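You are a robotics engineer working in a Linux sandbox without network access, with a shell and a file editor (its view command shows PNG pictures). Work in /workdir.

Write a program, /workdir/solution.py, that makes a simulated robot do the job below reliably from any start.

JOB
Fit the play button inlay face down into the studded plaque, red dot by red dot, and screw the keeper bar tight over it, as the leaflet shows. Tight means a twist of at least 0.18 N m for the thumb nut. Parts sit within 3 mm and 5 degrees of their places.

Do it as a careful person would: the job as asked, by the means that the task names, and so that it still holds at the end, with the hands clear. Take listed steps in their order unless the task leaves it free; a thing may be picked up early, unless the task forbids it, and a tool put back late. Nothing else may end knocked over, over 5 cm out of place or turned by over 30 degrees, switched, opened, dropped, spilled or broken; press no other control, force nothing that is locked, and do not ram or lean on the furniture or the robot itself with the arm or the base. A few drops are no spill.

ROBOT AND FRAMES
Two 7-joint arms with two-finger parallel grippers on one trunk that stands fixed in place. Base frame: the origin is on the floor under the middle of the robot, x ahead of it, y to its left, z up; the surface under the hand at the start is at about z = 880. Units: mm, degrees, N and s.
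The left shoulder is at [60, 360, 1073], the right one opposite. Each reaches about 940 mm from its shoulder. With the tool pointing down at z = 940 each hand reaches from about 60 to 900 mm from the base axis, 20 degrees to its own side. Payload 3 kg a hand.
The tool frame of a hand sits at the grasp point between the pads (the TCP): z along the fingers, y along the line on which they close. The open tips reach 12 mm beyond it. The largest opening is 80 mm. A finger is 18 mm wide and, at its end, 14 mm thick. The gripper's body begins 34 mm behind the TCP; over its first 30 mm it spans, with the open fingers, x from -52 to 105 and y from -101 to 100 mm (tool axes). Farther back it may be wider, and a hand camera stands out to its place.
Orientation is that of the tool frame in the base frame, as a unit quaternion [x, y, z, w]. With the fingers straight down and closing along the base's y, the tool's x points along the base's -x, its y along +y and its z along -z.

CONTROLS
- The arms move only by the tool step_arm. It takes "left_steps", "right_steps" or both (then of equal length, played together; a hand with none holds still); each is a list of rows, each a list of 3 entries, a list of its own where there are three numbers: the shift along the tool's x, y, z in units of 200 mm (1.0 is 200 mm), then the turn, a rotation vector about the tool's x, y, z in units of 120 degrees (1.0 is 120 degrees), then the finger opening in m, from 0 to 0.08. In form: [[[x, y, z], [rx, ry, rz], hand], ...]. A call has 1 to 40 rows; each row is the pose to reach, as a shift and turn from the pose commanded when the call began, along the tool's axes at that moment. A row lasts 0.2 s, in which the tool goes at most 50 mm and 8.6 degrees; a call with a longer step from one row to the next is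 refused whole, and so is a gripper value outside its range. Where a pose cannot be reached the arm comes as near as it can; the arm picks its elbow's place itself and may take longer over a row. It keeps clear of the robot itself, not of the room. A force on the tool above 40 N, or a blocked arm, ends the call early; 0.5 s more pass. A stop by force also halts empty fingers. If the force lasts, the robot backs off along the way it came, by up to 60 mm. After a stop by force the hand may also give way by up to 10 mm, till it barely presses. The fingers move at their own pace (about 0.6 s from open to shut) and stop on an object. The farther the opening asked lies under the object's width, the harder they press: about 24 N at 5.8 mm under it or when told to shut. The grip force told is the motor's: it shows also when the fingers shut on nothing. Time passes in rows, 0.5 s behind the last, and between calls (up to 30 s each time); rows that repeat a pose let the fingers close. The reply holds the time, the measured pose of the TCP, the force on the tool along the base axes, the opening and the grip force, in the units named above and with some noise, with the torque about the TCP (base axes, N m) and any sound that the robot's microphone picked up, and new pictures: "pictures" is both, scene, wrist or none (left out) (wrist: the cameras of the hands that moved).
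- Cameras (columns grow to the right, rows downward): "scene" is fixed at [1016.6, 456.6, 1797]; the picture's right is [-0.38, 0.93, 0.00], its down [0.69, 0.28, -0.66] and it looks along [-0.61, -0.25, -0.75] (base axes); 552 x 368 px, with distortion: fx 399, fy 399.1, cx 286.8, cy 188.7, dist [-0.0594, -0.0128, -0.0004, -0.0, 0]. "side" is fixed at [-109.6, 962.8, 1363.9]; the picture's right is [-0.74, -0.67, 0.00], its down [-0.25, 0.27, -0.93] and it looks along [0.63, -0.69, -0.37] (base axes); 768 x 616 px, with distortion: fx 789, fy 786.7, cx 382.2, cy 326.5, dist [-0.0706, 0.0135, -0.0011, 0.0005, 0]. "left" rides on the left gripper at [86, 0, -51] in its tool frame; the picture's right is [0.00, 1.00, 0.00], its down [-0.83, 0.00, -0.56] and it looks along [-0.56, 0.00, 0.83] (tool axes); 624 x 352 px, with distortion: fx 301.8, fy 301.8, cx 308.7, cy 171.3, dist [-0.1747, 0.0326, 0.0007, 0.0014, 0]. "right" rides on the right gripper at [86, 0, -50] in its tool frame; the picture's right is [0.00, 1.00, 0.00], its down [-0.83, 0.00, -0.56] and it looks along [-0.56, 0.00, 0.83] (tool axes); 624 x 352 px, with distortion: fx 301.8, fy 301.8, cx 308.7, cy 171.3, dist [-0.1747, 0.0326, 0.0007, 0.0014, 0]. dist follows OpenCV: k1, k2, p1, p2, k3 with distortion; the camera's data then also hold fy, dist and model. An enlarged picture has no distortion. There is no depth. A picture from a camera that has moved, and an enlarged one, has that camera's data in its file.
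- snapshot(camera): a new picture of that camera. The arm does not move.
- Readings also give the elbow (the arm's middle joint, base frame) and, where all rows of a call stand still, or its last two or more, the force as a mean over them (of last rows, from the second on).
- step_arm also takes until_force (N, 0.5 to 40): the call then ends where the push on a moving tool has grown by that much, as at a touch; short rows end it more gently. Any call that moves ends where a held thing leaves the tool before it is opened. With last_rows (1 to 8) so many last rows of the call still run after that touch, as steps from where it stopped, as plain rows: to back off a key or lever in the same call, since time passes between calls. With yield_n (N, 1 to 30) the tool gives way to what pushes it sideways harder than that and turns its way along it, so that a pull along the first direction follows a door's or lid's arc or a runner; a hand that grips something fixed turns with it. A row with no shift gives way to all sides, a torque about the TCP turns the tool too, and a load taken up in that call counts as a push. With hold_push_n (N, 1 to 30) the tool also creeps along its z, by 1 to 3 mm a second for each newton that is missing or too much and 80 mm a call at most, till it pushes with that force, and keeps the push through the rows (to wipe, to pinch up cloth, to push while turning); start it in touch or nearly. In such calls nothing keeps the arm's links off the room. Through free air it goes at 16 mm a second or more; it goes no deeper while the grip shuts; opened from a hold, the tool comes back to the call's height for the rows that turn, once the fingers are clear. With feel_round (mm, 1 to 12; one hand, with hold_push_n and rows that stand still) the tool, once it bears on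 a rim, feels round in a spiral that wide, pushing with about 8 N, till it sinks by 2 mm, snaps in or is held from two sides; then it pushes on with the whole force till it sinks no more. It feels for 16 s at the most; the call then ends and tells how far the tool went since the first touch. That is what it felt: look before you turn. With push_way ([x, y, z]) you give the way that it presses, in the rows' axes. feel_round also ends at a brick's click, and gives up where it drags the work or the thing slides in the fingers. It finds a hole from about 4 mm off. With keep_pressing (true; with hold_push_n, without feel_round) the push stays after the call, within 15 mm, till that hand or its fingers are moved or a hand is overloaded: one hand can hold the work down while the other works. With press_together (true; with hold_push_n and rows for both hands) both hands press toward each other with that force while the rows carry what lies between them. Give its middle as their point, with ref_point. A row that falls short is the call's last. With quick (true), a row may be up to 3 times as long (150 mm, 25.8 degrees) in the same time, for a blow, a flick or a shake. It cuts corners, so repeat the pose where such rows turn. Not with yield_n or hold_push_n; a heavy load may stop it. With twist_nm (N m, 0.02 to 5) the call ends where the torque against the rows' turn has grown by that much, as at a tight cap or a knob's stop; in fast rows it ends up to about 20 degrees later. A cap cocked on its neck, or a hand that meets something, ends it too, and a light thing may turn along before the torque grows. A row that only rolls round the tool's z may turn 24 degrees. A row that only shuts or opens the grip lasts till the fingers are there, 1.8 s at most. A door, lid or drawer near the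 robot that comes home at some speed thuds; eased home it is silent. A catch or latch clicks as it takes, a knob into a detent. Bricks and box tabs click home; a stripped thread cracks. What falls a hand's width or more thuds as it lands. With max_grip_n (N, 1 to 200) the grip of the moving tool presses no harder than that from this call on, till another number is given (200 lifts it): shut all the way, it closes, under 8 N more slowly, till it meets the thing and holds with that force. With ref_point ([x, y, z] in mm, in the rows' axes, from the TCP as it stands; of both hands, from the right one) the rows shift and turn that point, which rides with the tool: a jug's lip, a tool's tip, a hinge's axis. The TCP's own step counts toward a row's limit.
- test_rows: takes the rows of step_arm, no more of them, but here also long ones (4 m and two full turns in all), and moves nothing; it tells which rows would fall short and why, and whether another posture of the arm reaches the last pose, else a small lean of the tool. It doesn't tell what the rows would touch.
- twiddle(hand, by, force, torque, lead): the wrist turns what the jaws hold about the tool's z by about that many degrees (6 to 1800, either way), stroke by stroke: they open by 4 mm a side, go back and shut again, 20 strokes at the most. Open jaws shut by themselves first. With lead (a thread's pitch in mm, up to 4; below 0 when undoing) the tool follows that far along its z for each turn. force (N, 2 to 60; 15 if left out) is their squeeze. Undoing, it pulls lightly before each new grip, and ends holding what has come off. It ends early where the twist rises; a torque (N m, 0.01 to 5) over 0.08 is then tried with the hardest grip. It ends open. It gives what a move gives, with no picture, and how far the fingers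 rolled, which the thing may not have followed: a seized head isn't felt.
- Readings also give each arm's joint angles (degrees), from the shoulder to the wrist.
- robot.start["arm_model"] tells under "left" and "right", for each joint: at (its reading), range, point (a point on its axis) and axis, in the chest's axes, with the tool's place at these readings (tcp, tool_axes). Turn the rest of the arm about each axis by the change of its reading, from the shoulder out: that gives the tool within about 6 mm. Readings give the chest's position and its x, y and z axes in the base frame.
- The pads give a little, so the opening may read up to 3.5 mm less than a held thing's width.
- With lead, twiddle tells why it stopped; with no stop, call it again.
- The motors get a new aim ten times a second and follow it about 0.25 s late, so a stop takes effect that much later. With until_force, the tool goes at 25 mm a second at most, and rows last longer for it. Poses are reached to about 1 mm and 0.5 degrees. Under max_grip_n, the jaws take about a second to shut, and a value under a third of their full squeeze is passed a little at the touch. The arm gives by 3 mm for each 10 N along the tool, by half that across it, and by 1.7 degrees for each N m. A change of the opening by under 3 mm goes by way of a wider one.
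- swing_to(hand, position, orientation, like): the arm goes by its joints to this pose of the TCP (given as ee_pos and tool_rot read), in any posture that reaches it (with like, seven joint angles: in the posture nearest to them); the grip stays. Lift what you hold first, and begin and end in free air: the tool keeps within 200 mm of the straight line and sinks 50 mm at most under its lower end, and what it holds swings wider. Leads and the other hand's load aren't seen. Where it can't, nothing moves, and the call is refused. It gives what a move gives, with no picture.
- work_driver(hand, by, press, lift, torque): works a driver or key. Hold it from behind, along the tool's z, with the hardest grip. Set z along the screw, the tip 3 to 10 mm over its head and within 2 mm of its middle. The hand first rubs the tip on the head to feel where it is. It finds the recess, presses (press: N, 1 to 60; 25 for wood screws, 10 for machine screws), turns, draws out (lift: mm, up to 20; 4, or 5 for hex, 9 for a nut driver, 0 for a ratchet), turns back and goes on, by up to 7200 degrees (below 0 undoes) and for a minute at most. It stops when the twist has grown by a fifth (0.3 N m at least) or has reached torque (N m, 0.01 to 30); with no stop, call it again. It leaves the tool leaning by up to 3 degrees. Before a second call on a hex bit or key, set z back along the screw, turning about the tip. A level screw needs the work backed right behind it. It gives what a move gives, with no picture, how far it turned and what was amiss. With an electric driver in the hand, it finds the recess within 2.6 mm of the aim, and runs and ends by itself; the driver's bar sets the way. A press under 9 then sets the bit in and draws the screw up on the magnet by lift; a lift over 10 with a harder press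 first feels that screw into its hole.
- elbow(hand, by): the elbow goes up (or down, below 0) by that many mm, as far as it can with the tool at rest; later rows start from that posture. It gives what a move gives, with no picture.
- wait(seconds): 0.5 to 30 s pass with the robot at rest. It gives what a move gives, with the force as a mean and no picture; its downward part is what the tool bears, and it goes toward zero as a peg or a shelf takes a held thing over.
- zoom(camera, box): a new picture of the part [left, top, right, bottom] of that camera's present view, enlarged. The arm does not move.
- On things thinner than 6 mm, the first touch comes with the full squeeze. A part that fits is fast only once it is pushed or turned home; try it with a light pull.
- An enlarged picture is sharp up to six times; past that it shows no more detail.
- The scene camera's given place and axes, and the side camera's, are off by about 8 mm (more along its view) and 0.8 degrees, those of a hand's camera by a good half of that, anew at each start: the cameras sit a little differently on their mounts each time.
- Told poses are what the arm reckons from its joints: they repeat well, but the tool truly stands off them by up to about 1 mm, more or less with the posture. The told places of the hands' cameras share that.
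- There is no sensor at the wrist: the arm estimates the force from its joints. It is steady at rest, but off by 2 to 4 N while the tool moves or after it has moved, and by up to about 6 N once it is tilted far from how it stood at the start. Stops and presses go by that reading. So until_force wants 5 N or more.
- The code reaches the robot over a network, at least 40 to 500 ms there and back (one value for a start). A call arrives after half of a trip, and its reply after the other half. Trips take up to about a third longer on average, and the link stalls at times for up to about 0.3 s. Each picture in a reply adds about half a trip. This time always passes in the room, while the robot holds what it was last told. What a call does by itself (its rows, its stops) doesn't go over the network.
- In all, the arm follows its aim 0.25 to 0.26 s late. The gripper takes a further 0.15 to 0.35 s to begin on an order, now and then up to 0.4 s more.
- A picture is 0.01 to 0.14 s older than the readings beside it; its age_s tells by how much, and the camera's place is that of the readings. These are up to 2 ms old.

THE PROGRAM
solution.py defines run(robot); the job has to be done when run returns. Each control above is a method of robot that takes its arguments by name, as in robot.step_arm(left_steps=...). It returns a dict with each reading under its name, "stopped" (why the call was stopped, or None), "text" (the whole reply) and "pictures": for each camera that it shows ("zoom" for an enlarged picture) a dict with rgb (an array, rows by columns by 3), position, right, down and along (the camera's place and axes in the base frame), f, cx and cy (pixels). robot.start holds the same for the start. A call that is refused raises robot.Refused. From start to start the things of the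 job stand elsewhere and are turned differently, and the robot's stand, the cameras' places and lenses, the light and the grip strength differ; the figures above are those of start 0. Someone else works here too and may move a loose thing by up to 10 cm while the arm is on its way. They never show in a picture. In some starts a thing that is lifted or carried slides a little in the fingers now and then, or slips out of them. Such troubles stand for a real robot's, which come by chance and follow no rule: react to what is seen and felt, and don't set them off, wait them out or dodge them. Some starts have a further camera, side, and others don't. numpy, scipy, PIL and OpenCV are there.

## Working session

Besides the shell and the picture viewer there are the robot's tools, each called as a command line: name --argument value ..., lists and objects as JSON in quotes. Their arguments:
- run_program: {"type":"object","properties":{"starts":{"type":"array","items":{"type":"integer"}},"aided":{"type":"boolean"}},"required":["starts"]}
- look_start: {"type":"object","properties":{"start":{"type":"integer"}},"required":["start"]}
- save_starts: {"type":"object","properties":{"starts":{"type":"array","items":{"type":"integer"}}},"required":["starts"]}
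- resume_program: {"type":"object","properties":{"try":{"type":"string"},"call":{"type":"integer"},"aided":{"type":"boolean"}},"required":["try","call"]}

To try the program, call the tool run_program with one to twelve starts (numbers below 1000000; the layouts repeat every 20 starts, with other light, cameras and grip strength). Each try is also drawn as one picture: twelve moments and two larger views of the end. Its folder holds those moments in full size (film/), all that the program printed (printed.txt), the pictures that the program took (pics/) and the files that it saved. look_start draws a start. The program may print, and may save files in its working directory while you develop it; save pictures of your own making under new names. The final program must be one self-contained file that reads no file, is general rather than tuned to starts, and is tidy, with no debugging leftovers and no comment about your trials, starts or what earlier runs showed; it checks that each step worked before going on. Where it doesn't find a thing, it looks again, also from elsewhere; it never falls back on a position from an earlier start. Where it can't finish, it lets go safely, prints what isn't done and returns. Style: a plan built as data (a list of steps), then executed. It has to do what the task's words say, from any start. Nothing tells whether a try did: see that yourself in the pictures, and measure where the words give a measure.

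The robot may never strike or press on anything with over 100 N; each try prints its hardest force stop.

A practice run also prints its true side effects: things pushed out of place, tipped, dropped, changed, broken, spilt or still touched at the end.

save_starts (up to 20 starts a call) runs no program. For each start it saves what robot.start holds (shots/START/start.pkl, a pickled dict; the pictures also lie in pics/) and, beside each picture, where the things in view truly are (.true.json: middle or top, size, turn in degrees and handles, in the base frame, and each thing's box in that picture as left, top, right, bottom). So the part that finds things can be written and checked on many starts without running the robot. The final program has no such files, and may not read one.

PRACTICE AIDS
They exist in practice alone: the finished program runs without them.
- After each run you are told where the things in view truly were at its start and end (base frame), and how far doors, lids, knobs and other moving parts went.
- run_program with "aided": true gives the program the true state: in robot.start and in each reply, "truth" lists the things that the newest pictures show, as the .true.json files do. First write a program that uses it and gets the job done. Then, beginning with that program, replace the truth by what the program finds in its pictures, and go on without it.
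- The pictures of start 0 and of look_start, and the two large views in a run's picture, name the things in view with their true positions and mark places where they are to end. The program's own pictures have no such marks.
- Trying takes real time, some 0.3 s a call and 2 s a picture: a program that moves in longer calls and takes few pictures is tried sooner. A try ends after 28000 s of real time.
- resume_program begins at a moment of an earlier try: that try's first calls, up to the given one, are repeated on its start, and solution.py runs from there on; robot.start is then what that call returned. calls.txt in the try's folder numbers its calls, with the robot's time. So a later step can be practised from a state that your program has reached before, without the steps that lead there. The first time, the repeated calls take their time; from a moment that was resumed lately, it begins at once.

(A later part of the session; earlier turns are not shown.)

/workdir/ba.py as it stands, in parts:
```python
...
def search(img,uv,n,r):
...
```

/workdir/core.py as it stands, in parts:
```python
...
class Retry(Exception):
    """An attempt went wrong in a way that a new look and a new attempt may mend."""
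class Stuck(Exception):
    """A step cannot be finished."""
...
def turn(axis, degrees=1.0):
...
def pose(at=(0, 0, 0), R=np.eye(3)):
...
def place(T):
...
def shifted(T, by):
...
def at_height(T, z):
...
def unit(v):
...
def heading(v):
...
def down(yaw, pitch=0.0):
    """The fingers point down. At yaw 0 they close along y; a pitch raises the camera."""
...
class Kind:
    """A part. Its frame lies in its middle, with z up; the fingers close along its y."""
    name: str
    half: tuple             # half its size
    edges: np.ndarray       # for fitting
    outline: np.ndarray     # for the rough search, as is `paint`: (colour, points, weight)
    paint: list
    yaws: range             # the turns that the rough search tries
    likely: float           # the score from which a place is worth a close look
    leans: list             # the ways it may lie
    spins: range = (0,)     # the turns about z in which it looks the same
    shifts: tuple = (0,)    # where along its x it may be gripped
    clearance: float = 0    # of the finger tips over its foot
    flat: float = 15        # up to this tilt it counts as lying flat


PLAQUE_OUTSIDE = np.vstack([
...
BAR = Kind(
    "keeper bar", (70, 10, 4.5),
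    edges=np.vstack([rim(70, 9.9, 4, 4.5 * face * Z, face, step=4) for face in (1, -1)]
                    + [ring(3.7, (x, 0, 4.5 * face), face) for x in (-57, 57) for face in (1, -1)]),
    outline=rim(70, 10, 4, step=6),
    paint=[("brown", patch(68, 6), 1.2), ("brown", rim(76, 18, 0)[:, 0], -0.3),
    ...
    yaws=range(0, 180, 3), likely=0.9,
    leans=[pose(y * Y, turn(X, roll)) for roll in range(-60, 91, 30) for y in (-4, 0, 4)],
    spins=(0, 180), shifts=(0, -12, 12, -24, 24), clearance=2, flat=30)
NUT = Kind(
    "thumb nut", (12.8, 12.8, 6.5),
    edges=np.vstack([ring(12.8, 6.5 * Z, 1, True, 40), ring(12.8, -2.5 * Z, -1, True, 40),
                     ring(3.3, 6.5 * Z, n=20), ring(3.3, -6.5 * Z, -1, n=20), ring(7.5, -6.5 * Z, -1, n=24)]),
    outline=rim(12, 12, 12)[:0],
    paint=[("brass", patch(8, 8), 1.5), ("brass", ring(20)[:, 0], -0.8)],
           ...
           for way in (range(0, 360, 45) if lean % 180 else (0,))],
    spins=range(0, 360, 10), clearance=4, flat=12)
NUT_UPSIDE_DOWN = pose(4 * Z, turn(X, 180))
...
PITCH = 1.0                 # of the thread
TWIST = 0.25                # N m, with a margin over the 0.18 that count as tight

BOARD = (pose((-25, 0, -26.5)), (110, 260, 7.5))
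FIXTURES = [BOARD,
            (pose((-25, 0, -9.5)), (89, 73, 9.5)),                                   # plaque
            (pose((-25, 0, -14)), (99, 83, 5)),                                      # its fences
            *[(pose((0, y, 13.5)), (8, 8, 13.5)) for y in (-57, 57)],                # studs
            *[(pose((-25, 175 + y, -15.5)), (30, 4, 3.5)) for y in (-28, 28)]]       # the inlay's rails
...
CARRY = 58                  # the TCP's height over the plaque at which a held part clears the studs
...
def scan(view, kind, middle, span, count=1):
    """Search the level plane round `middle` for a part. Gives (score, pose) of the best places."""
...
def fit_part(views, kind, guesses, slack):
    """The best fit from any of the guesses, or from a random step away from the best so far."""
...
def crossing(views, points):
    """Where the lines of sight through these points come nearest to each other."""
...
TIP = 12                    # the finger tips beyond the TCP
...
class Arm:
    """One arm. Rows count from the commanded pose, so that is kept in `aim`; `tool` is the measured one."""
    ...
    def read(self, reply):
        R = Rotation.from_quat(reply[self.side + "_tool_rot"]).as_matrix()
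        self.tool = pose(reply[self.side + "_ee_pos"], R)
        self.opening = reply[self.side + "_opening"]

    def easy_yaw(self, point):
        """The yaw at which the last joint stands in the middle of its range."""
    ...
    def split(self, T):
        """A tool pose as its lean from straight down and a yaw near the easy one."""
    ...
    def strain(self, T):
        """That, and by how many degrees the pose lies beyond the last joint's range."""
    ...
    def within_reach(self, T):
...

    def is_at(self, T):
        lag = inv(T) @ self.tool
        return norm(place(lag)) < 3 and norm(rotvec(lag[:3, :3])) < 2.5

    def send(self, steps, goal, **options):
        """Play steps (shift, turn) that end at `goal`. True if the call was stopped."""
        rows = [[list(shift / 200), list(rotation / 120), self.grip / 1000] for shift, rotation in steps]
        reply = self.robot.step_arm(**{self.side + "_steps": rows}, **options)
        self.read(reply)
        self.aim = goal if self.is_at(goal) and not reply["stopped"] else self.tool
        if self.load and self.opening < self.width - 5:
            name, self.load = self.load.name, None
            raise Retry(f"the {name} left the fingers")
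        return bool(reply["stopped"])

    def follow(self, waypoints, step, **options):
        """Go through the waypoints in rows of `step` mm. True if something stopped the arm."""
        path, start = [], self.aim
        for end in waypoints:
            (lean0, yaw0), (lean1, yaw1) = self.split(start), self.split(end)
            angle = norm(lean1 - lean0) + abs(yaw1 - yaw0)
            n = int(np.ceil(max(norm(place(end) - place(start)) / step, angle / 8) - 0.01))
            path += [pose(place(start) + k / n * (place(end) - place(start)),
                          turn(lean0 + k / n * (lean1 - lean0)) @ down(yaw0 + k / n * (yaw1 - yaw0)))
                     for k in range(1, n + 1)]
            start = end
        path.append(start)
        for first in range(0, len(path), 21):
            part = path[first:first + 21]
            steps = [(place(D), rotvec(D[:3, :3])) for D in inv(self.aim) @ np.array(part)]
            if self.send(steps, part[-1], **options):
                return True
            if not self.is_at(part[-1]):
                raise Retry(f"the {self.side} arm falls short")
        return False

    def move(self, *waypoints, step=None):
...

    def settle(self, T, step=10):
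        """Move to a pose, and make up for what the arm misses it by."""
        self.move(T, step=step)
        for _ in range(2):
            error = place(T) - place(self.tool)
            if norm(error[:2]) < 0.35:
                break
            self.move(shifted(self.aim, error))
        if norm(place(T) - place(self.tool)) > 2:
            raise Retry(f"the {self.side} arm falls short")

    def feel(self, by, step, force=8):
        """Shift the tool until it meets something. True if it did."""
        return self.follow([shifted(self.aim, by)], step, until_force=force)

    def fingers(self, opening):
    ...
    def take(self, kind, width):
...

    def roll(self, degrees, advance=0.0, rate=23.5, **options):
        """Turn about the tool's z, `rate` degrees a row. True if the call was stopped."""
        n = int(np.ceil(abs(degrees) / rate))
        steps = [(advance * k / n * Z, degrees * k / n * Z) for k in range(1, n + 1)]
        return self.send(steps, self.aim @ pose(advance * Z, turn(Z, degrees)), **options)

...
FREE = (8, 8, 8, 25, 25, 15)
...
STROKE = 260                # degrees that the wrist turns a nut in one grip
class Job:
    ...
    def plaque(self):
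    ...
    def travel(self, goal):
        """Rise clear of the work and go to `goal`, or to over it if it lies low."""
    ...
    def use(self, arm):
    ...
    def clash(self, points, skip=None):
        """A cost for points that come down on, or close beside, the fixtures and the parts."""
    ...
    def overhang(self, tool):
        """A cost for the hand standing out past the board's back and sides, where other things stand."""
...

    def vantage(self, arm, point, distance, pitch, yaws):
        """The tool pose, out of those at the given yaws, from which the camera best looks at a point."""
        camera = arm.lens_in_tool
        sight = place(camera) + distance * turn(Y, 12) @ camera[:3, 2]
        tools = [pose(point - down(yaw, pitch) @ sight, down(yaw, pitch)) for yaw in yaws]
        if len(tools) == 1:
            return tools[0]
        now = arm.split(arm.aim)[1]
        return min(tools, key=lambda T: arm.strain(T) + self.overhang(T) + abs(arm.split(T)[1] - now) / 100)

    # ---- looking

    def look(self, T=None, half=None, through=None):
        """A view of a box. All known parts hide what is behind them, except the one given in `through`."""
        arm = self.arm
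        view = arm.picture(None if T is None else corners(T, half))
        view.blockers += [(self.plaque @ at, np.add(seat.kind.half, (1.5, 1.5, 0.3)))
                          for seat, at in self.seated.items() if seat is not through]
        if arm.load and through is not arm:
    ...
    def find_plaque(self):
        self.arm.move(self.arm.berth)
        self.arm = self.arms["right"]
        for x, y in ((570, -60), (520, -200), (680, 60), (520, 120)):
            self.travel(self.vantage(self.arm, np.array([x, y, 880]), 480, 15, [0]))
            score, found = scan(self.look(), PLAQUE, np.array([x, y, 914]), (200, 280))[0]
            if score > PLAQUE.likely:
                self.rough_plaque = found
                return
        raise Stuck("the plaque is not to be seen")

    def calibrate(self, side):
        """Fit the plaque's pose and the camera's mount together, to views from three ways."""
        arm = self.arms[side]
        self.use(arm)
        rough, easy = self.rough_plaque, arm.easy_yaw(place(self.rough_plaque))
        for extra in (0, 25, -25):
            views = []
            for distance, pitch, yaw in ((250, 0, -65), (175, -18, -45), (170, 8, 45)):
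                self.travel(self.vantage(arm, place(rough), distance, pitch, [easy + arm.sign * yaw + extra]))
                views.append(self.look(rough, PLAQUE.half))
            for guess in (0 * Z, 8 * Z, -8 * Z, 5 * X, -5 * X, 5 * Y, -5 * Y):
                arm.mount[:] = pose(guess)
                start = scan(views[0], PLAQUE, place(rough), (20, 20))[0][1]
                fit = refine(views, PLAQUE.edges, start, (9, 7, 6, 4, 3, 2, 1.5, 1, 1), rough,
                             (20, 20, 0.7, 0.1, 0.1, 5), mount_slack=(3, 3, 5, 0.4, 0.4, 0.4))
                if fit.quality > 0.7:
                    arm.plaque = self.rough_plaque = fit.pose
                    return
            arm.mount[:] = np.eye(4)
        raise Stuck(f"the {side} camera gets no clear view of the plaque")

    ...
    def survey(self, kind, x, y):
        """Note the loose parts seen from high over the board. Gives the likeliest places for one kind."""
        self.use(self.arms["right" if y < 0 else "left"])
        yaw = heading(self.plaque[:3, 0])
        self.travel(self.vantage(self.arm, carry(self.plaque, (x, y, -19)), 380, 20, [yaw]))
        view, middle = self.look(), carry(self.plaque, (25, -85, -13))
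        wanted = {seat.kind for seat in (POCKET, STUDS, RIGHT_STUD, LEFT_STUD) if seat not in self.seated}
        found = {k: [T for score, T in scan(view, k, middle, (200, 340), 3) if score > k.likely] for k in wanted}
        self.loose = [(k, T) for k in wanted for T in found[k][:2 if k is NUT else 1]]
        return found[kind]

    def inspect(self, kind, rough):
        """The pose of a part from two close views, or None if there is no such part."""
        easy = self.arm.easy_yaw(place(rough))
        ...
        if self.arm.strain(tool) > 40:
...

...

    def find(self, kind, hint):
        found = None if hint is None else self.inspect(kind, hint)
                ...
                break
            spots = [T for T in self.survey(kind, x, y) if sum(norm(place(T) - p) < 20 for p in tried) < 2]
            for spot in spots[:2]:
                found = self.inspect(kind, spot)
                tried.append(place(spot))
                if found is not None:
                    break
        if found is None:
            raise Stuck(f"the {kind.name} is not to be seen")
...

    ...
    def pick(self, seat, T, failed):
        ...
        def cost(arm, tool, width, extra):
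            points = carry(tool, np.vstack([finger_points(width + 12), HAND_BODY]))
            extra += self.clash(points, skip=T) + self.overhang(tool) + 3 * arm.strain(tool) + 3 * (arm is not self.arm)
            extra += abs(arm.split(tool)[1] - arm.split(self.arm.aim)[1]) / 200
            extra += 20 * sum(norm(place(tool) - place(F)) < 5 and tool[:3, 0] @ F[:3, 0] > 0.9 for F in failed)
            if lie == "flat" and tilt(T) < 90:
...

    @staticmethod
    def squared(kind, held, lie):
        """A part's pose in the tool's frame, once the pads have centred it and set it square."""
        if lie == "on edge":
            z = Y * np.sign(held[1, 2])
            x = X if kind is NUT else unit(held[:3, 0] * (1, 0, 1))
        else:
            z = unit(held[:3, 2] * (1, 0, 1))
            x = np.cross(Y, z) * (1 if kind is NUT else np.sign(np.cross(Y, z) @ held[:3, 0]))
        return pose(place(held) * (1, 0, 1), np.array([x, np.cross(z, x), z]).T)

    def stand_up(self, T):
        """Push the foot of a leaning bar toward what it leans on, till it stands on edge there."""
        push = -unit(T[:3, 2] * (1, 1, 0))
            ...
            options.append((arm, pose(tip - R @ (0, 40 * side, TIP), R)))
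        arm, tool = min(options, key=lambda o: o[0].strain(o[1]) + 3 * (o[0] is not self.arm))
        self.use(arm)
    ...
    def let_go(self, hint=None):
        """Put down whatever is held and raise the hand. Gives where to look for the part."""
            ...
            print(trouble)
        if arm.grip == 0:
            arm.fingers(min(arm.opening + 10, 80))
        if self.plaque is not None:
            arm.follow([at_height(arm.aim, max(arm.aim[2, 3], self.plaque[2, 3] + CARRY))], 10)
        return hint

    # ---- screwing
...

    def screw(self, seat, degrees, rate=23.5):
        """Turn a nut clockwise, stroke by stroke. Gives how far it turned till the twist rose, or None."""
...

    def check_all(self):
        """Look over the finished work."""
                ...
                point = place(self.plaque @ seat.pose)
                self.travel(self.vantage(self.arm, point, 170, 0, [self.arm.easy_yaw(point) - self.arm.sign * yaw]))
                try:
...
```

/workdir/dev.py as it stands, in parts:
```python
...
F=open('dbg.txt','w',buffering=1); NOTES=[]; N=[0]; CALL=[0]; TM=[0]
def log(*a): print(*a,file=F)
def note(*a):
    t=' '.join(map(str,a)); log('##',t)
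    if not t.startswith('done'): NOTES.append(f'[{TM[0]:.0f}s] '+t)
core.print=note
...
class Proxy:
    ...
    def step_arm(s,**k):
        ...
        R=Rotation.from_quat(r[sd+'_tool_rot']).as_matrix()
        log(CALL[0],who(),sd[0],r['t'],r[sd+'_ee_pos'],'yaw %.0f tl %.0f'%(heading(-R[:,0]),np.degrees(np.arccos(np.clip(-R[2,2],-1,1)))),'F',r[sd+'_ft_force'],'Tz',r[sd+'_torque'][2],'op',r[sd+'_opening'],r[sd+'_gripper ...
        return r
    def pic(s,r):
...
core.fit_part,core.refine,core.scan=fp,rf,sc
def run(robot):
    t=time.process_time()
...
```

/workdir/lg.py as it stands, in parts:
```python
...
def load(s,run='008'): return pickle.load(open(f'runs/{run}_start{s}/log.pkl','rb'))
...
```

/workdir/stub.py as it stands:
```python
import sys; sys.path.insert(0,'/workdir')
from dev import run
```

```bash
cd /workdir && cp stub.py solution.py && python - <<'E'
s=open('core.py').read()
def rep(a,b):
    global s
    assert s.count(a)==1,(s.count(a),a)
    s=s.replace(a,b)
def between(a,b,new):
    global s
    i=s.index(a); j=s.index(b,i); s=s[:i]+new+s[j:]
between("    def is_at(self, T):","    def send(","")
rep('''        self.opening = reply[self.side + "_opening"]
''','''        self.opening = reply[self.side + "_opening"]
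        self.twist = reply[self.side + "_torque"][2]
''')
rep('''        self.aim = goal if self.is_at(goal) and not reply["stopped"] else self.tool
        if self.load and self.opening < self.width - 5:
            name, self.load = self.load.name, None
            raise Retry(f"the {name} left the fingers")
''','''        short = "out of reach" in reply["text"]
        if short or "measured one" in reply["text"] or norm(place(self.tool) - place(goal)) > 6 and "until_force" not in options:
            self.aim = self.tool
        elif reply["stopped"]:
            way = unit(place(goal) - place(self.aim))
            self.aim = shifted(self.aim, way * (way @ (place(self.tool) - place(self.aim))))
        else:
            self.aim = goal
        if self.load and self.opening < self.width - 5:
            name, self.load = self.load.name, None
            raise Retry(f"the {name} left the fingers")
        if short:
            raise Retry(f"the {self.side} arm falls short")
''')
rep('''            if not self.is_at(part[-1]):
                raise Retry(f"the {self.side} arm falls short")
''','')
between("    def settle(self","    def feel(self",'''    def settle(self, T, step=10):
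        """Move to a pose, and make up for what the arm misses it by sideways."""
        self.move(T, step=step)
        error = (place(T) - place(self.tool)) * (1, 1, 0)
        if norm(error) > 1.2:
            self.move(shifted(self.aim, 0.7 * error))

''')
between("    def vantage(self","    # ---- looking",'''    @staticmethod
    def vantage(arm, point, distance, pitch, yaw):
        """The tool pose from which the camera looks at a point."""
        camera = arm.lens_in_tool
        sight = place(camera) + distance * turn(Y, 12) @ camera[:3, 2]
        return pose(point - down(yaw, pitch) @ sight, down(yaw, pitch))

    def effort(self, arm, tool):
        """A cost for bringing an arm to a pose."""
        swing = abs(arm.split(tool)[1] - arm.split(arm.aim)[1])
        return 3 * arm.strain(tool) + self.overhang(tool) + 3 * (arm is not self.arm) + swing / 150

''')
rep("480, 15, [0]))","480, 15, 0))")
rep("[easy + arm.sign * yaw + extra]","easy + arm.sign * yaw + extra")
rep("380, 20, [yaw])","380, 20, yaw)")
rep("[self.arm.easy_yaw(point) - self.arm.sign * yaw]","self.arm.easy_yaw(point) - self.arm.sign * yaw")
between("    def inspect(self","    def find(self",'''    def outward(self, T):
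        """The way from the middle of the board to a part."""
        return unit((place(T) - place(self.plaque @ BOARD[0])) * (1, 1, 0))

    def inspect(self, kind, rough, again=False):
        """The pose of a part from two close views, or None if there is no such part. The bar is viewed
        from across it, where its holes show even if it stands on edge; `again` views from elsewhere."""
        def cost(arm, yaw):
            tool = self.vantage(arm, place(rough), distance, 16, yaw)
            return self.effort(arm, tool) - 4 * (kind is BAR) * tool[:3, 0] @ self.outward(rough)

        distance = 165 + 0.7 * kind.half[0]
        yaws = heading(rough[:3, 0]) + np.array([90, -90]) if kind is BAR else range(0, 360, 15)
        arm, yaw = min(product(self.arms.values(), yaws), key=lambda option: cost(*option))
        if again:
            arm, yaw = min(product(self.arms.values(), (yaw - 50, yaw + 50)), key=lambda option: cost(*option))
        self.use(arm)
        views, points = [], []
        for pitch in (16, -8):
            self.travel(self.vantage(arm, place(rough), distance, pitch, yaw))
            views.append(self.look(rough, np.add(kind.half, (22, 20, 4))))
            score, seen = scan(views[-1], kind, place(rough), (30, 30))[0]
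            points.append(place(seen))
            if score < 0.8 * kind.likely:
                return None
            if len(views) == 1:
                rough = seen
        middle = crossing(views, points)
        if abs(middle[2] - rough[2, 3]) > 45:
            return None
        fit = fit_part(views, kind, [pose(middle, rough[:3, :3]) @ lean for lean in kind.leans], FREE)
        if kind is NUT:
            fit = max(fit, fit_part(views, kind, [fit.pose @ NUT_UPSIDE_DOWN], FREE), key=lambda f: f.score)
        T = fit.pose
        if fit.quality < kind.clear or any((np.abs(place(inv(self.plaque @ at) @ T)) < half).all() for at, half in FIXTURES):
            return None
        if kind is BAR and T[:3, 2] @ (Z + 0.3 * self.outward(T)) < 0:      # it is the same on both faces
            T = T @ pose(R=turn(X, 180))
        return T

''')
rep('''            spots = [T for T in self.survey(kind, x, y) if sum(norm(place(T) - p) < 20 for p in tried) < 2]
            for spot in spots[:2]:
                found = self.inspect(kind, spot)
                tried.append(place(spot))
                if found is not None:
                    break
''','''            for spot in self.survey(kind, x, y)[:2]:
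                visits = sum(norm(place(spot) - p) < 20 for p in tried)
                if found is None and visits < 3:
                    found = self.inspect(kind, spot, again=visits == 1)
                    tried.append(place(spot))
''')
rep('''    flat: float = 15        # up to this tilt it counts as lying flat
''','''    flat: float = 15        # up to this tilt it counts as lying flat
    clear: float = 0.62     # the quality from which a fit to a loose part is trusted
''')
rep("leans=[pose(y * Y, turn(X, roll)) for roll in range(-60, 91, 30) for y in (-4, 0, 4)],","leans=[pose((x, y, 0), turn(X, roll)) for roll in range(-60, 91, 30) for x in (-8, 0, 8) for y in (-4, 0, 4)],")
rep("spins=range(0, 360, 10), clearance=4, flat=12)","spins=range(0, 360, 10), clearance=4, flat=12, clear=0.55)")
rep('''            extra += self.clash(points, skip=T) + self.overhang(tool) + 3 * arm.strain(tool) + 3 * (arm is not self.arm)
            extra += abs(arm.split(tool)[1] - arm.split(self.arm.aim)[1]) / 200
''','''            extra += self.clash(points, skip=T) + self.effort(arm, tool)
''')
rep("key=lambda o: o[0].strain(o[1]) + 3 * (o[0] is not self.arm))","key=lambda option: self.effort(*option))")
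between("    def screw(self","    def check_all",'''    def screw(self, seat, degrees):
        """Turn a nut clockwise by so many degrees, or till it resists. Gives the twist that it bore last.

        The arm's estimate of the twist is off once it has moved, so it is read at rest, as the drop on letting go."""
        arm, width = self.arm, 2 * NUT.half[1]
        nut = self.plaque @ pose(place(seat.pose) * (1, 1, 0) + self.seated[seat][2, 3] * Z)
        grip = pose(place(nut) + (TIP + NUT.clearance - NUT.half[2]) * Z, down(arm.easy_yaw(place(nut)) + STROKE / 2))
        self.travel(grip)
        arm.settle(shifted(grip, 16 * Z))
        if arm.feel(-16 * Z, 4):
            raise Retry("the fingers met something beside the nut")
        turned = 0
        for _ in range(20):
            arm.take(NUT, width)
            before, stroke = arm.split(arm.aim)[1], min(degrees - turned, STROKE)
            arm.roll(stroke, PITCH * stroke / 360, twist_nm=0.3)
            stroke, twist = before - arm.split(arm.aim)[1], arm.twist
            arm.fingers(width + seat.play)
            turned, twist = turned + stroke, twist - arm.twist
            if twist > TIGHT or turned > degrees - 20:
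                break
            arm.roll(-stroke)
            grip = shifted(grip, -PITCH * stroke / 360 * Z)
            if norm(inv(grip) @ arm.aim - np.eye(4)) > 0.1:
                arm.move(grip)
        self.seated[seat] = shifted(self.seated[seat], -PITCH * turned / 360 * Z)
        self.travel(arm.aim)
        return twist

    def run_down(self, seat):
        """Run a nut down to just over the bar; tightened alone, it would tip the bar up."""
        for _ in range(5):
            try:
                gap = self.gap(seat)
                if gap < 1.1:
                    return
                self.screw(seat, (gap - 0.7) / PITCH * 360)
            except Retry as trouble:
                print(f"{trouble}; trying again")
                self.let_go()
        raise Stuck("the nut does not run down its stud")

    def tighten(self, seat):
        """Screw a nut down till it lies on the bar and bears the full twist."""
        twist = 0
        for _ in range(8):
            try:
                gap = self.gap(seat)
                if twist > TIGHT and gap < 2:
                    print(f"the nut bears {twist:.2f} N m")
                    return
                twist = self.screw(seat, (max(gap, 0) + 1.4) / PITCH * 360)
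            except Retry as trouble:
                print(f"{trouble}; trying again")
                self.let_go()
        raise Stuck("the nut does not come tight")

''')
rep("TWIST = 0.25                # N m, with a margin over the 0.18 that count as tight","TIGHT = 0.22                # N m, with a margin over the 0.18 that count as tight")
rep('''    def roll(self, degrees, advance=0.0, rate=23.5, **options):
        """Turn about the tool's z, `rate` degrees a row. True if the call was stopped."""
        n = int(np.ceil(abs(degrees) / rate))
''','''    def roll(self, degrees, advance=0.0, **options):
        """Turn about the tool's z. True if the call was stopped."""
        n = int(abs(degrees) / 23.9) + 1
''')
rep('''        if arm.grip == 0:
            arm.fingers(min(arm.opening + 10, 80))
        if self.plaque is not None:
            arm.follow([at_height(arm.aim, max(arm.aim[2, 3], self.plaque[2, 3] + CARRY))], 10)
        return hint
''','''        if arm.grip == 0:
            arm.fingers(min(arm.opening + 10, 80))
        if self.plaque is not None:
            arm.follow([arm.within_reach(at_height(arm.aim, max(arm.aim[2, 3], self.plaque[2, 3] + CARRY)))], 10)
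        return hint
''')
open('core.py','w').write(s)
d=open('dev.py').read()
d=d.replace("def run(robot):",'''_send=core.Arm.send
def send(self,*a,**k):
    try: return _send(self,*a,**k)
    finally: log('      lag',(place(self.tool)-place(self.aim)).round(1))
core.Arm.send=send
def run(robot):''')
d=d.replace("extra or '')\n        return r","extra or '',end='')\n        return r").replace("def log(*a): print(*a,file=F)","def log(*a,**k): print(*a,file=F,**k)").replace("log('      lag'","log(' lag'")
d=d.replace("if not t.startswith('done'):","if not t.startswith('done') and ' sits ' not in t:")
open('dev.py','w').write(d)
E
python -c "import core"; grep -n "TWIST\|upright" core.py
```

```text
(no output)
```

run_program --starts '[0,1,4,11,14]' --aided true

```text
start 0: the program ran to its end; ended at 626 s after 397 calls; force stops 0; side effects: none; picture: runs/012_start0/film.png
truly, at the start (base frame, mm): play button inlay middle [555.0, 195.0, 908.0], turned -90.0 degrees; keeper bar middle [568.0, -96.0, 899.0], turned 179.0 degrees; thumb nut middle [555.0, -236.0, 901.0], turned 50.0 degrees; thumb nut middle [462.0, -227.0, 901.0], turned -152.0 degrees; paint pyramid middle [626.0, -430.0, 903.0], turned -91.0 degrees; painted plaque middle [689.0, -473.0, 936.0], turned -90.0 degrees; studded plaque middle [555.0, 20.0, 918.0], turned -90.0 degrees; button kit board middle [555.0, 20.0, 892.0], turned -90.0 degrees; paint pyramid middle [747.0, -420.0, 903.0], turned -52.0 degrees; mixing cup middle [725.0, 115.0, 908.0], turned -90.0 degrees; paint pyramid middle [643.0, -535.0, 903.0], turned -79.0 degrees; glue gun switch middle [893.0, 165.0, 1001.0], slid to 0.0 (shut 0.0, open 8.0); resin mould middle [740.0, 275.0, 888.0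], turned -90.0 degrees; cork mat middle [800.0, -75.0, 882.0], turned -89.0 degrees; paint pyramid middle [767.0, -534.0, 903.0], turned -82.0 degrees; lid middle [900.0, 285.0, 1008.0], turned -80.0 degrees
truly, at the end (base frame, mm): play button inlay middle [579.0, 19.0, 910.0], turned -91.0 degrees; keeper bar middle [579.0, 19.0, 920.0], turned -91.0 degrees; thumb nut middle [579.0, -39.0, 931.0], turned -145.0 degrees; thumb nut middle [581.0, 75.0, 931.0], turned -126.0 degrees; play button leaflet middle [563.0, 560.0, 1013.0], turned -85.0 degrees; painted plaque middle [689.0, -473.0, 936.0], turned -90.0 degrees; paint pyramid middle [626.0, -430.0, 903.0], turned -91.0 degrees; paint pyramid middle [643.0, -535.0, 903.0], turned -79.0 degrees; paint pyramid middle [747.0, -420.0, 903.0], turned -52.0 degrees; lid middle [735.0, 585.0, 936.0], turned -90.0 degrees
truly, parts that move: glue gun switch slides from 0 (shut) to 8 (open) mm: 0 at the start, 0 to 0 on the way, 0 at the end; glue gun trigger slides from 0 (shut) to 10 (open) mm: -0 at the start, -0 to -0 on the way, -0 at the end
[423s] the nut bears 0.26 N m
[574s] the nut bears 0.25 N m
[611s] the nut bears 0.23 N m
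t 625.7 cpu 33

start 1: the program ran to its end; ended at 608 s after 380 calls; force stops 0; side effects: none; picture: runs/012_start1/film.png
truly, at the start (base frame, mm): play button inlay middle [505.0, 195.0, 908.0], turned -90.0 degrees; keeper bar middle [379.0, -141.0, 890.0], turned 89.0 degrees; thumb nut middle [625.0, -231.0, 890.0], turned 174.0 degrees; thumb nut middle [498.0, -167.0, 901.0], turned -173.0 degrees; painted plaque middle [639.0, -473.0, 936.0], turned -90.0 degrees; paint pyramid middle [576.0, -430.0, 903.0], turned -91.0 degrees; paint pyramid middle [698.0, -420.0, 903.0], turned -52.0 degrees; paint pyramid middle [593.0, -535.0, 903.0], turned -79.0 degrees; mixing cup middle [675.0, 115.0, 908.0], turned -90.0 degrees; glue gun switch middle [843.0, 165.0, 1001.0], slid to 0.0 (shut 0.0, open 8.0); paint pyramid middle [717.0, -534.0, 903.0], turned -82.0 degrees; studded plaque middle [505.0, 20.0, 918.0], turned -90.0 degrees; hot glue gun middle [824.0, 165.0, 949.0], turned 180.0 degrees; lid middle [850.0, 285.0, 1008.0], turned -80.0 degrees; button kit board middle [505.0, 20.0, 892.0], turned -90.0 degrees; glue gun trigger middle [829.0, 165.0, 935.0], slid to -0.0 (shut 0.0, open 10.0)
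truly, at the end (base frame, mm): play button inlay middle [531.0, 22.0, 910.0], turned -90.0 degrees; keeper bar middle [530.0, 22.0, 920.0], turned 90.0 degrees; thumb nut middle [531.0, 78.0, 931.0], turned 105.0 degrees; thumb nut middle [531.0, -36.0, 931.0], turned -8.0 degrees; play button leaflet middle [525.0, 575.0, 1013.0], turned -87.0 degrees; painted plaque middle [639.0, -473.0, 936.0], turned -90.0 degrees; paint pyramid middle [576.0, -430.0, 903.0], turned -91.0 degrees; paint pyramid middle [593.0, -535.0, 903.0], turned -79.0 degrees; paint pyramid middle [698.0, -420.0, 903.0], turned -52.0 degrees; lid middle [685.0, 585.0, 936.0], turned -90.0 degrees; resin mould middle [690.0, 275.0, 888.0], turned -90.0 degrees; paint pyramid middle [717.0, -534.0, 903.0], turned -82.0 degrees; glitter jar middle [685.0, 585.0, 909.0], turned -90.0 degrees
truly, parts that move: glue gun switch slides from 0 (shut) to 8 (open) mm: 0 at the start, 0 to 0 on the way, 0 at the end; glue gun trigger slides from 0 (shut) to 10 (open) mm: -0 at the start, -0 to -0 on the way, -0 at the end
[213s] the thumb nut is not seen clearly in the fingers; trying again
[525s] the nut bears 0.35 N m
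[571s] the nut bears 0.36 N m
[594s] the nut bears 0.34 N m
t 608.0 cpu 48

start 4: the program ran to its end; ended at 1511 s after 1077 calls; force stops 0; side effects: none; picture: runs/012_start4/film.png
truly, at the start (base frame, mm): play button inlay middle [555.0, 195.0, 908.0], turned -90.0 degrees; keeper bar middle [639.0, -191.0, 899.0], turned -117.0 degrees; thumb nut middle [435.0, -130.0, 890.0], turned -30.0 degrees; thumb nut middle [625.0, 125.0, 901.0], turned 58.0 degrees; studded plaque middle [555.0, 20.0, 918.0], turned -90.0 degrees; button kit board middle [555.0, 20.0, 892.0], turned -90.0 degrees; paint pyramid middle [626.0, -430.0, 903.0], turned -91.0 degrees; mixing cup middle [725.0, 115.0, 908.0], turned -90.0 degrees; painted plaque middle [689.0, -473.0, 936.0], turned -90.0 degrees; cork mat middle [800.0, -75.0, 882.0], turned -89.0 degrees; resin mould middle [740.0, 275.0, 888.0], turned -90.0 degrees; paint pyramid middle [747.0, -420.0, 903.0], turned -52.0 degrees; glue gun switch middle [893.0, 165.0, 1001.0], slid to 0.0 (shut 0.0, open 8.0); play button leaflet middle [541.0, 552.0, 1013.0], turned -92.0 degrees
truly, at the end (base frame, mm): play button inlay middle [578.0, 25.0, 910.0], turned -90.0 degrees; keeper bar middle [578.0, 26.0, 920.0], turned -89.0 degrees; thumb nut middle [578.0, -32.0, 931.0], turned 71.0 degrees; thumb nut middle [578.0, 82.0, 931.0], turned -114.0 degrees; play button leaflet middle [541.0, 552.0, 1013.0], turned -92.0 degrees; paint pyramid middle [626.0, -430.0, 903.0], turned -91.0 degrees; painted plaque middle [689.0, -473.0, 936.0], turned -90.0 degrees; paint pyramid middle [643.0, -535.0, 903.0], turned -79.0 degrees; paint pyramid middle [747.0, -420.0, 903.0], turned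 -52.0 degrees; lid middle [735.0, 585.0, 936.0], turned -90.0 degrees
truly, parts that move: glue gun switch slides from 0 (shut) to 8 (open) mm: 0 at the start, 0 to 0 on the way, 0 at the end; glue gun trigger slides from 0 (shut) to 10 (open) mm: -0 at the start, -0 to -0 on the way, -0 at the end
[109s] the keeper bar is no longer where it was; trying again
[185s] the thumb nut is not seen clearly in the fingers; trying again
[489s] the nut bears 0.24 N m
[1502s] Stopped: the nut does not come tight. Not done: tighten the right nut; try the left nut again; check the work
t 1511.1 cpu 44

start 11: the program ran to its end; ended at 734 s after 436 calls; force stops 0; side effects: none; picture: runs/012_start11/film.png
truly, at the start (base frame, mm): play button inlay middle [505.0, 145.0, 908.0], turned -90.0 degrees; keeper bar middle [384.0, -206.0, 891.0], turned -89.0 degrees; thumb nut middle [486.0, -307.0, 886.0], turned -126.0 degrees; thumb nut middle [556.0, -320.0, 886.0], turned 108.0 degrees; mixing cup middle [675.0, 65.0, 908.0], turned -90.0 degrees; studded plaque middle [505.0, -30.0, 918.0], turned -90.0 degrees; button kit board middle [505.0, -30.0, 892.0], turned -90.0 degrees; glue gun switch middle [843.0, 115.0, 1001.0], slid to 0.0 (shut 0.0, open 8.0); hot glue gun middle [824.0, 115.0, 949.0], turned 180.0 degrees; glue gun trigger middle [829.0, 115.0, 935.0], slid to -0.0 (shut 0.0, open 10.0); cork mat middle [750.0, -125.0, 882.0], turned -88.0 degrees; paint pyramid middle [576.0, -480.0, 903.0], turned -91.0 degrees; painted plaque middle [639.0, -523.0, 936.0], turned -90.0 degrees; resin mould middle [690.0, 225.0, 888.0], turned -90.0 degrees; lid middle [850.0, 235.0, 1008.0], turned -80.0 degrees; paint pyramid middle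 [593.0, -585.0, 903.0], turned -79.0 degrees
truly, at the end (base frame, mm): play button inlay middle [530.0, -30.0, 910.0], turned -91.0 degrees; keeper bar middle [529.0, -30.0, 920.0], turned -91.0 degrees; thumb nut middle [531.0, 26.0, 931.0], turned -86.0 degrees; thumb nut middle [529.0, -88.0, 931.0], turned 162.0 degrees; play button leaflet middle [502.0, 470.0, 1013.0], turned -86.0 degrees; painted plaque middle [639.0, -523.0, 936.0], turned -90.0 degrees; paint pyramid middle [576.0, -480.0, 903.0], turned -91.0 degrees; lid middle [685.0, 535.0, 936.0], turned -90.0 degrees; paint pyramid middle [593.0, -585.0, 903.0], turned -79.0 degrees; paint pyramid middle [698.0, -470.0, 903.0], turned -52.0 degrees; glitter jar middle [685.0, 535.0, 909.0], turned -90.0 degrees
truly, parts that move: glue gun switch slides from 0 (shut) to 8 (open) mm: 0 at the start, 0 to 0 on the way, 0 at the end; glue gun trigger slides from 0 (shut) to 10 (open) mm: -0 at the start, -0 to -0 on the way, -0 at the end
[216s] the thumb nut left the fingers; trying again
[244s] the thumb nut left the fingers; trying again
[445s] the thumb nut is not seen clearly in the fingers; trying again
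[625s] the nut bears 0.24 N m
[675s] the nut bears 0.33 N m
[718s] the nut bears 0.24 N m
t 733.7 cpu 49

start 14: the program ran to its end; ended at 1024 s after 656 calls; force stops 0; side effects: none; picture: runs/012_start14/film.png
truly, at the start (base frame, mm): play button inlay middle [655.0, 145.0, 908.0], turned -90.0 degrees; keeper bar middle [607.0, -183.0, 899.0], turned 9.0 degrees; thumb nut middle [694.0, -263.0, 901.0], turned 131.0 degrees; thumb nut middle [569.0, -325.0, 886.0], turned -149.0 degrees; studded plaque middle [655.0, -30.0, 918.0], turned -90.0 degrees; button kit board middle [655.0, -30.0, 892.0], turned -90.0 degrees; paint pyramid middle [726.0, -480.0, 903.0], turned -91.0 degrees; painted plaque middle [789.0, -523.0, 936.0], turned -90.0 degrees; mixing cup middle [825.0, 65.0, 908.0], turned -90.0 degrees; resin mould middle [840.0, 225.0, 888.0], turned -90.0 degrees; paint pyramid middle [743.0, -585.0, 903.0], turned -79.0 degrees; paint pyramid middle [848.0, -470.0, 903.0], turned -52.0 degrees; play button leaflet middle [649.0, 508.0, 1013.0], turned -88.0 degrees
truly, at the end (base frame, mm): play button inlay middle [682.0, -32.0, 910.0], turned -91.0 degrees; keeper bar middle [681.0, -31.0, 920.0], turned 89.0 degrees; thumb nut middle [681.0, -89.0, 931.0], turned -54.0 degrees; thumb nut middle [683.0, 25.0, 931.0], turned -105.0 degrees; play button leaflet middle [649.0, 508.0, 1013.0], turned -88.0 degrees; paint pyramid middle [726.0, -480.0, 903.0], turned -91.0 degrees
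truly, parts that move: glue gun switch slides from 0 (shut) to 8 (open) mm: 0 at the start, 0 to 0 on the way, 0 at the end; glue gun trigger slides from 0 (shut) to 10 (open) mm: -0 at the start, -0 to -0 on the way, -0 at the end
[158s] the thumb nut is not seen clearly in the fingers; trying again
[183s] the thumb nut is not seen clearly in the fingers; trying again
[350s] the left arm falls short; trying again
[667s] the nut bears 0.24 N m
[766s] the nut bears 0.24 N m
[1008s] the nut bears 0.23 N m
t 1023.9 cpu 49
```

```bash
cd /workdir && cat > tw.py <<'E'
import sys,re
for d in sys.argv[1:]:
    print(d); prev=None; out=[]
    for l in open(d+'/dbg.txt'):
        m=re.match(r'(\d+) (\S+) (\w) ([\d.]+) \[(.*?)\] yaw (\S+) tl \S+ F \[(.*?)\] Tz (\S+) op (\S+) (\S+) j7 (\S+) (.*)',l)
        if m:
            who=m[2]
            if who.endswith('take>fingers') and 'screw' in who: t0=float(m[8]); j0=int(m[11]); g=m[10]
            if who.endswith('screw>roll') and float(m[9])<28: t1=float(m[8]); j1=int(m[11]); st='S' if 'stopped' in l else ' '; F=m[7]
            if who.endswith('screw>fingers'): out.append(f'{j1-j0}{st}[{t0:.2f} {t1:.2f} {float(m[8]):.2f}]')
        elif 'gap>measure_seat' in l:
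            print('    ',' '.join(out)); out=[]; print('  z',re.search(r'\[(.*?)\]',l)[1].split()[1:],end='')
        elif l.startswith('##') and ('bears' in l or 'done: run' in l): print('  ',l.strip(),end='')
    print('\n grip',g)
E
python tw.py runs/012_start0 runs/012_start1 runs/012_start4 | cut -c1-420
```

```text
runs/012_start0
     
  z ['-37.4', '936.8']     242 [0.06 0.07 0.05] 243 [0.13 0.02 0.06] 243 [0.05 0.06 0.05] 243 [0.14 0.13 0.11] 243 [0.09 0.09 0.08] 243 [0.34 0.10 0.13] 170 [-0.12 0.02 0.06]
  z ['-38.2', '931.8']   ## done: run the right nut down     
  z ['75.6', '936.8']     243 [0.03 0.02 0.09] 243 [0.01 0.06 0.01] 243 [0.06 0.02 0.08] 243 [0.20 0.22 0.19] 243 [0.15 0.11 0.14] 242 [0.21 -0.12 -0.04] 244 [0.23 0.23 0.30] 243 [0.03 0.00 0.06] 243 [0.16 0.14 0.06] 114 [0.09 0.02 -0.05]
  z ['75.1', '930.7']     243 [0.18 0.16 0.05] 157S[0.05 -0.03 -0.07] 74 [0.06 0.07 0.11]
  z ['75.2', '930.5']     120S[0.09 -0.02 -0.02] 57S[-0.08 0.14 -0.03] 84S[-0.10 0.20 -0.06]
  z ['74.8', '930.5']   ## the nut bears 0.26 N m     
  z ['-38.4', '931.6']     239 [0.14 0.19 0.00] 239 [0.12 0.13 0.13] 60S[0.11 0.33 0.14]
  z ['-38.5', '930.7']     13S[-0.08 -0.04 -0.01] 29S[-0.01 0.37 0.17] 239 [0.14 0.25 0.12] 32S[0.04 0.14 -0.02] 148 [0.15 -0.06 0.11]
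  z ['-38.6', '930.4']     27S[-0.01 0.14 -0.02] 66S[-0.10 0.20 0.13] 95S[-0.08 0.11 0.02] 30S[-0.04 -0.13 -0.19] 129S[0.05 0.40 0.25] 110 [0.10 0.09 0.04]
  z ['-38.4', '930.5']     64S[0.09 0.10 0.11] 133S[0.02 0.04 0.05] 60S[0.07 0.23 -0.02]
  z ['-39.', '930.4']   ## the nut bears 0.25 N m     
  z ['75.2', '929.5']     242 [0.22 -0.06 -0.01] 84S[-0.05 0.12 0.05] 23S[-0.14 0.19 0.20] 119 [0.07 0.24 0.01]
  z ['74.7', '930.6']   ## the nut bears 0.23 N m
 grip 23.8
runs/012_start1
     
  z ['-36.9', '936.8']     246 [-0.12 -0.13 -0.01] 247 [-0.26 -0.19 -0.20] 247 [-0.24 -0.12 -0.10] 247 [-0.20 -0.21 -0.14] 247 [-0.19 -0.16 -0.18] 246 [-0.11 -0.31 -0.27] 114 [-0.16 -0.22 -0.14]
  z ['-36.7', '932.3']   ## done: run the right nut down     
  z ['76.7', '937.1']     243 [-0.37 -0.31 -0.39] 243 [-0.19 -0.24 -0.24] 244 [-0.15 -0.10 -0.13] 244 [-0.21 -0.10 -0.13] 243 [-0.32 -0.25 -0.15] 244 [-0.24 -0.11 -0.07] 243 [-0.11 -0.15 -0.03] 244 [-0.23 -0.25 -0.22] 240S[-0.26 -0.09 -0.11] 147 [-0.08 0.04 -0.18]
  z ['77.', '930.5']     244 [-0.05 0.13 -0.08] 229 [-0.21 -0.15 -0.18]
  z ['77.6', '930.6']     245 [-0.13 0.11 -0.24]
  z ['78.7', '930.3']   ## the nut bears 0.35 N m     
  z ['-35.4', '932.']     253 [-0.27 0.06 0.03] 251S[-0.12 -0.08 -0.03] 217S[-0.29 -0.19 -0.28] 42 [-0.18 0.14 -0.22]
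  z ['-36.1', '930.6']   ## the nut bears 0.36 N m     
  z ['77.9', '930.5']     243 [-0.16 0.15 -0.19]
  z ['78.7', '930.6']   ## the nut bears 0.34 N m
 grip 24.8
runs/012_start4
     
  z ['-35.9', '937.5']     249 [0.09 0.11 0.08] 249 [0.04 0.19 0.06] 248 [0.15 -0.04 -0.02] 248 [0.09 -0.03 0.11] 250 [0.01 0.07 0.14] 249 [0.13 0.05 -0.04] 119 [-0.04 0.04 0.12]
  z ['-34.8', '932.8']   ## done: run the right nut down     
  z ['78.6', '937.6']     245 [0.11 0.10 0.03] 245 [-0.06 -0.04 0.04] 244 [0.07 0.11 0.18] 243 [0.01 0.08 -0.01] 243 [0.13 0.14 0.14] 243 [0.07 0.04 -0.02] 244 [0.05 0.09 0.07] 244 [0.02 0.09 0.18] 214S[0.04 0.16 0.16] 41S[0.21 0.29 0.14] 9S[0.04 0.14 0.03] 13S[0.20 0.10 0.18] 14S[0.13 0.05 -0.09] 18S[0.22 0.15 0.12] 12S[-0.07 0.20 0.00] 15S[0.10 0.28 0.17] 13S[0.08 0.27 0.03]
  z ['78.4', '930.9']   ## the nut bears 0.24 N m     
  z ['-35.1', '932.8']     249 [0.09 0.19 0.11] 239S[0.18 0.09 0.01] 29S[0.10 0.26 0.15] 29S[0.22 0.12 -0.07] 2S[0.13 0.01 -0.01] 25S[0.07 0.15 0.06] 35S[0.25 0.10 0.05] 26S[0.03 0.06 0.10] 2S[0.02 0.06 0.00] 16S[-0.03 -0.07 0.08] 30S[0.08 0.00 0.02] 14S[0.01 0.02 0.07]
  z ['-34.7', '931.4']     30S[0.24 0.09 0.02] 31S[0.08 0.14 0.07] 31S[0.09 0.15 0.02] 31S[0.11 0.16 0.05] 30S[0.06 -0.03 -0.04] 23S[-0.02 -0.02 -0.06] 5S[-0.01 0.06 0.04] 29S[0.07 0.07 0.03] 4S[-0.01 0.14 0.11] 30S[0.08 -0.03 -0.03] 21S[0.11 0.00 0.07] 7S[-0.03 0.21 0.09] 20S[-0.03 0.19 0.09] 7S[0.08 0.06 0.05] 29S[-0.17 0.20 0.17] 2S[0.04 0.03 0.04] 30S[0.09 0.13 0.06] 5S[0.02 0.13 0.01] 24S[0.11 0.06 0.08] 3S[0.02
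  z ['-33.9', '931.4']     19S[0.11 0.10 0.01] 6S[0.04 -0.02 0.07] 28S[0.04 0.07 0.02] 2S[-0.09 0.13 0.08] 31S[0.01 0.00 0.01] 32S[0.11 0.08 0.09] 30S[0.06 -0.04 0.03] 19S[0.01 0.05 0.11] 30S[0.01 0.03 0.06] 32S[0.15 -0.06 -0.03] 22S[-0.01 0.24 0.12] 8S[-0.02 0.09 -0.01] 28S[0.05 0.32 0.16] 3S[0.16 0.12 0.13] 25S[-0.03 0.22 0.14] 3S[0.05 0.04 0.11] 29S[0.01 0.19 0.00] 2S[-0.05 0.12 0.09] 29S[0.09 0.00 -0.03] 30S[0.10
  z ['-33.4', '931.4']     6S[0.13 0.10 0.11] 30S[0.12 -0.02 -0.05] 23S[-0.02 0.19 0.09] 32S[0.09 0.06 0.03] 34S[0.13 0.02 -0.05] 7S[-0.09 0.02 0.07] 30S[0.04 0.20 0.13] 5S[0.13 0.19 0.08] 19S[-0.06 0.05 0.04] 31S[0.03 0.23 0.08] 28S[0.15 0.20 0.04] 4S[0.15 0.07 0.05] 30S[0.15 0.19 0.14] 28S[0.03 0.10 -0.04] 5S[0.07 0.04 0.01] 30S[0.13 0.10 0.05] 30S[0.11 0.05 0.02] 2S[0.15 0.09 0.06] 21S[-0.05 0.19 0.03] 3S[0.04 0.0
  z ['-32.8', '931.3']     20S[-0.06 0.13 0.02] 2S[0.02 0.01 0.07] 25S[-0.01 -0.01 0.06] 5S[0.00 0.11 0.07] 31S[0.16 -0.11 0.05] 20S[-0.13 0.00 -0.03] 6S[-0.14 0.20 0.04] 30S[0.01 0.17 0.01] 29S[0.18 0.24 0.07] 3S[-0.02 0.09 -0.04] 32S[0.09 0.19 0.16] 30S[0.05 -0.05 0.02] 23S[0.07 0.08 0.02] 8S[0.04 0.00 0.07] 30S[0.14 0.06 -0.01] 13S[-0.13 0.06 -0.06] 22S[-0.07 0.10 0.05] 7S[0.08 -0.05 0.07] 30S[0.05 -0.02 0.03] 30S
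  z ['-31.4', '931.5']     20S[-0.04 0.21 0.03] 27S[0.10 0.15 0.01] 3S[0.03 0.09 0.03] 31S[0.05 0.03 0.05] 30S[0.11 0.19 0.16] 22S[-0.02 0.02 0.06] 4S[-0.03 0.11 0.10] 26S[0.05 0.05 0.08] 20S[0.00 0.22 0.13] 8S[0.08 0.02 0.09] 27S[-0.11 0.01 0.07] 2S[0.09 0.07 0.07] 31S[0.09 -0.04 0.01] 25S[0.22 0.00 0.07] 6S[0.06 0.06 -0.01] 27S[0.00 0.16 0.07] 4S[0.09 0.16 0.03] 13S[-0.05 0.23 0.21] 31S[0.05 0.00 0.11] 30S[0.07 0.1
  z ['-30.8', '931.6']     5S[0.04 0.13 0.00] 20S[0.06 0.16 0.12] 33S[0.06 0.21 0.01] 23S[0.11 0.05 0.07] 28S[0.15 0.16 0.05] 33S[0.10 0.13 0.07] 28S[0.06 -0.03 0.05] 30S[-0.03 0.16 0.05] 3S[-0.05 0.13 0.22] 18S[-0.02 0.09 0.01] 31S[0.10 0.08 0.07] 20S[0.07 0.03 0.11] 5S[0.03 0.12 0.03] 16S[-0.01 0.12 0.08] 29S[0.10 0.14 0.06] 1S[0.06 -0.01 0.04] 18S[0.01 0.04 0.08] 33S[0.15 0.04 0.01] 30S[0.15 0.24 0.07] 6S[0.16 0.1
  z ['-30.3', '931.7']
 grip 43.2
```

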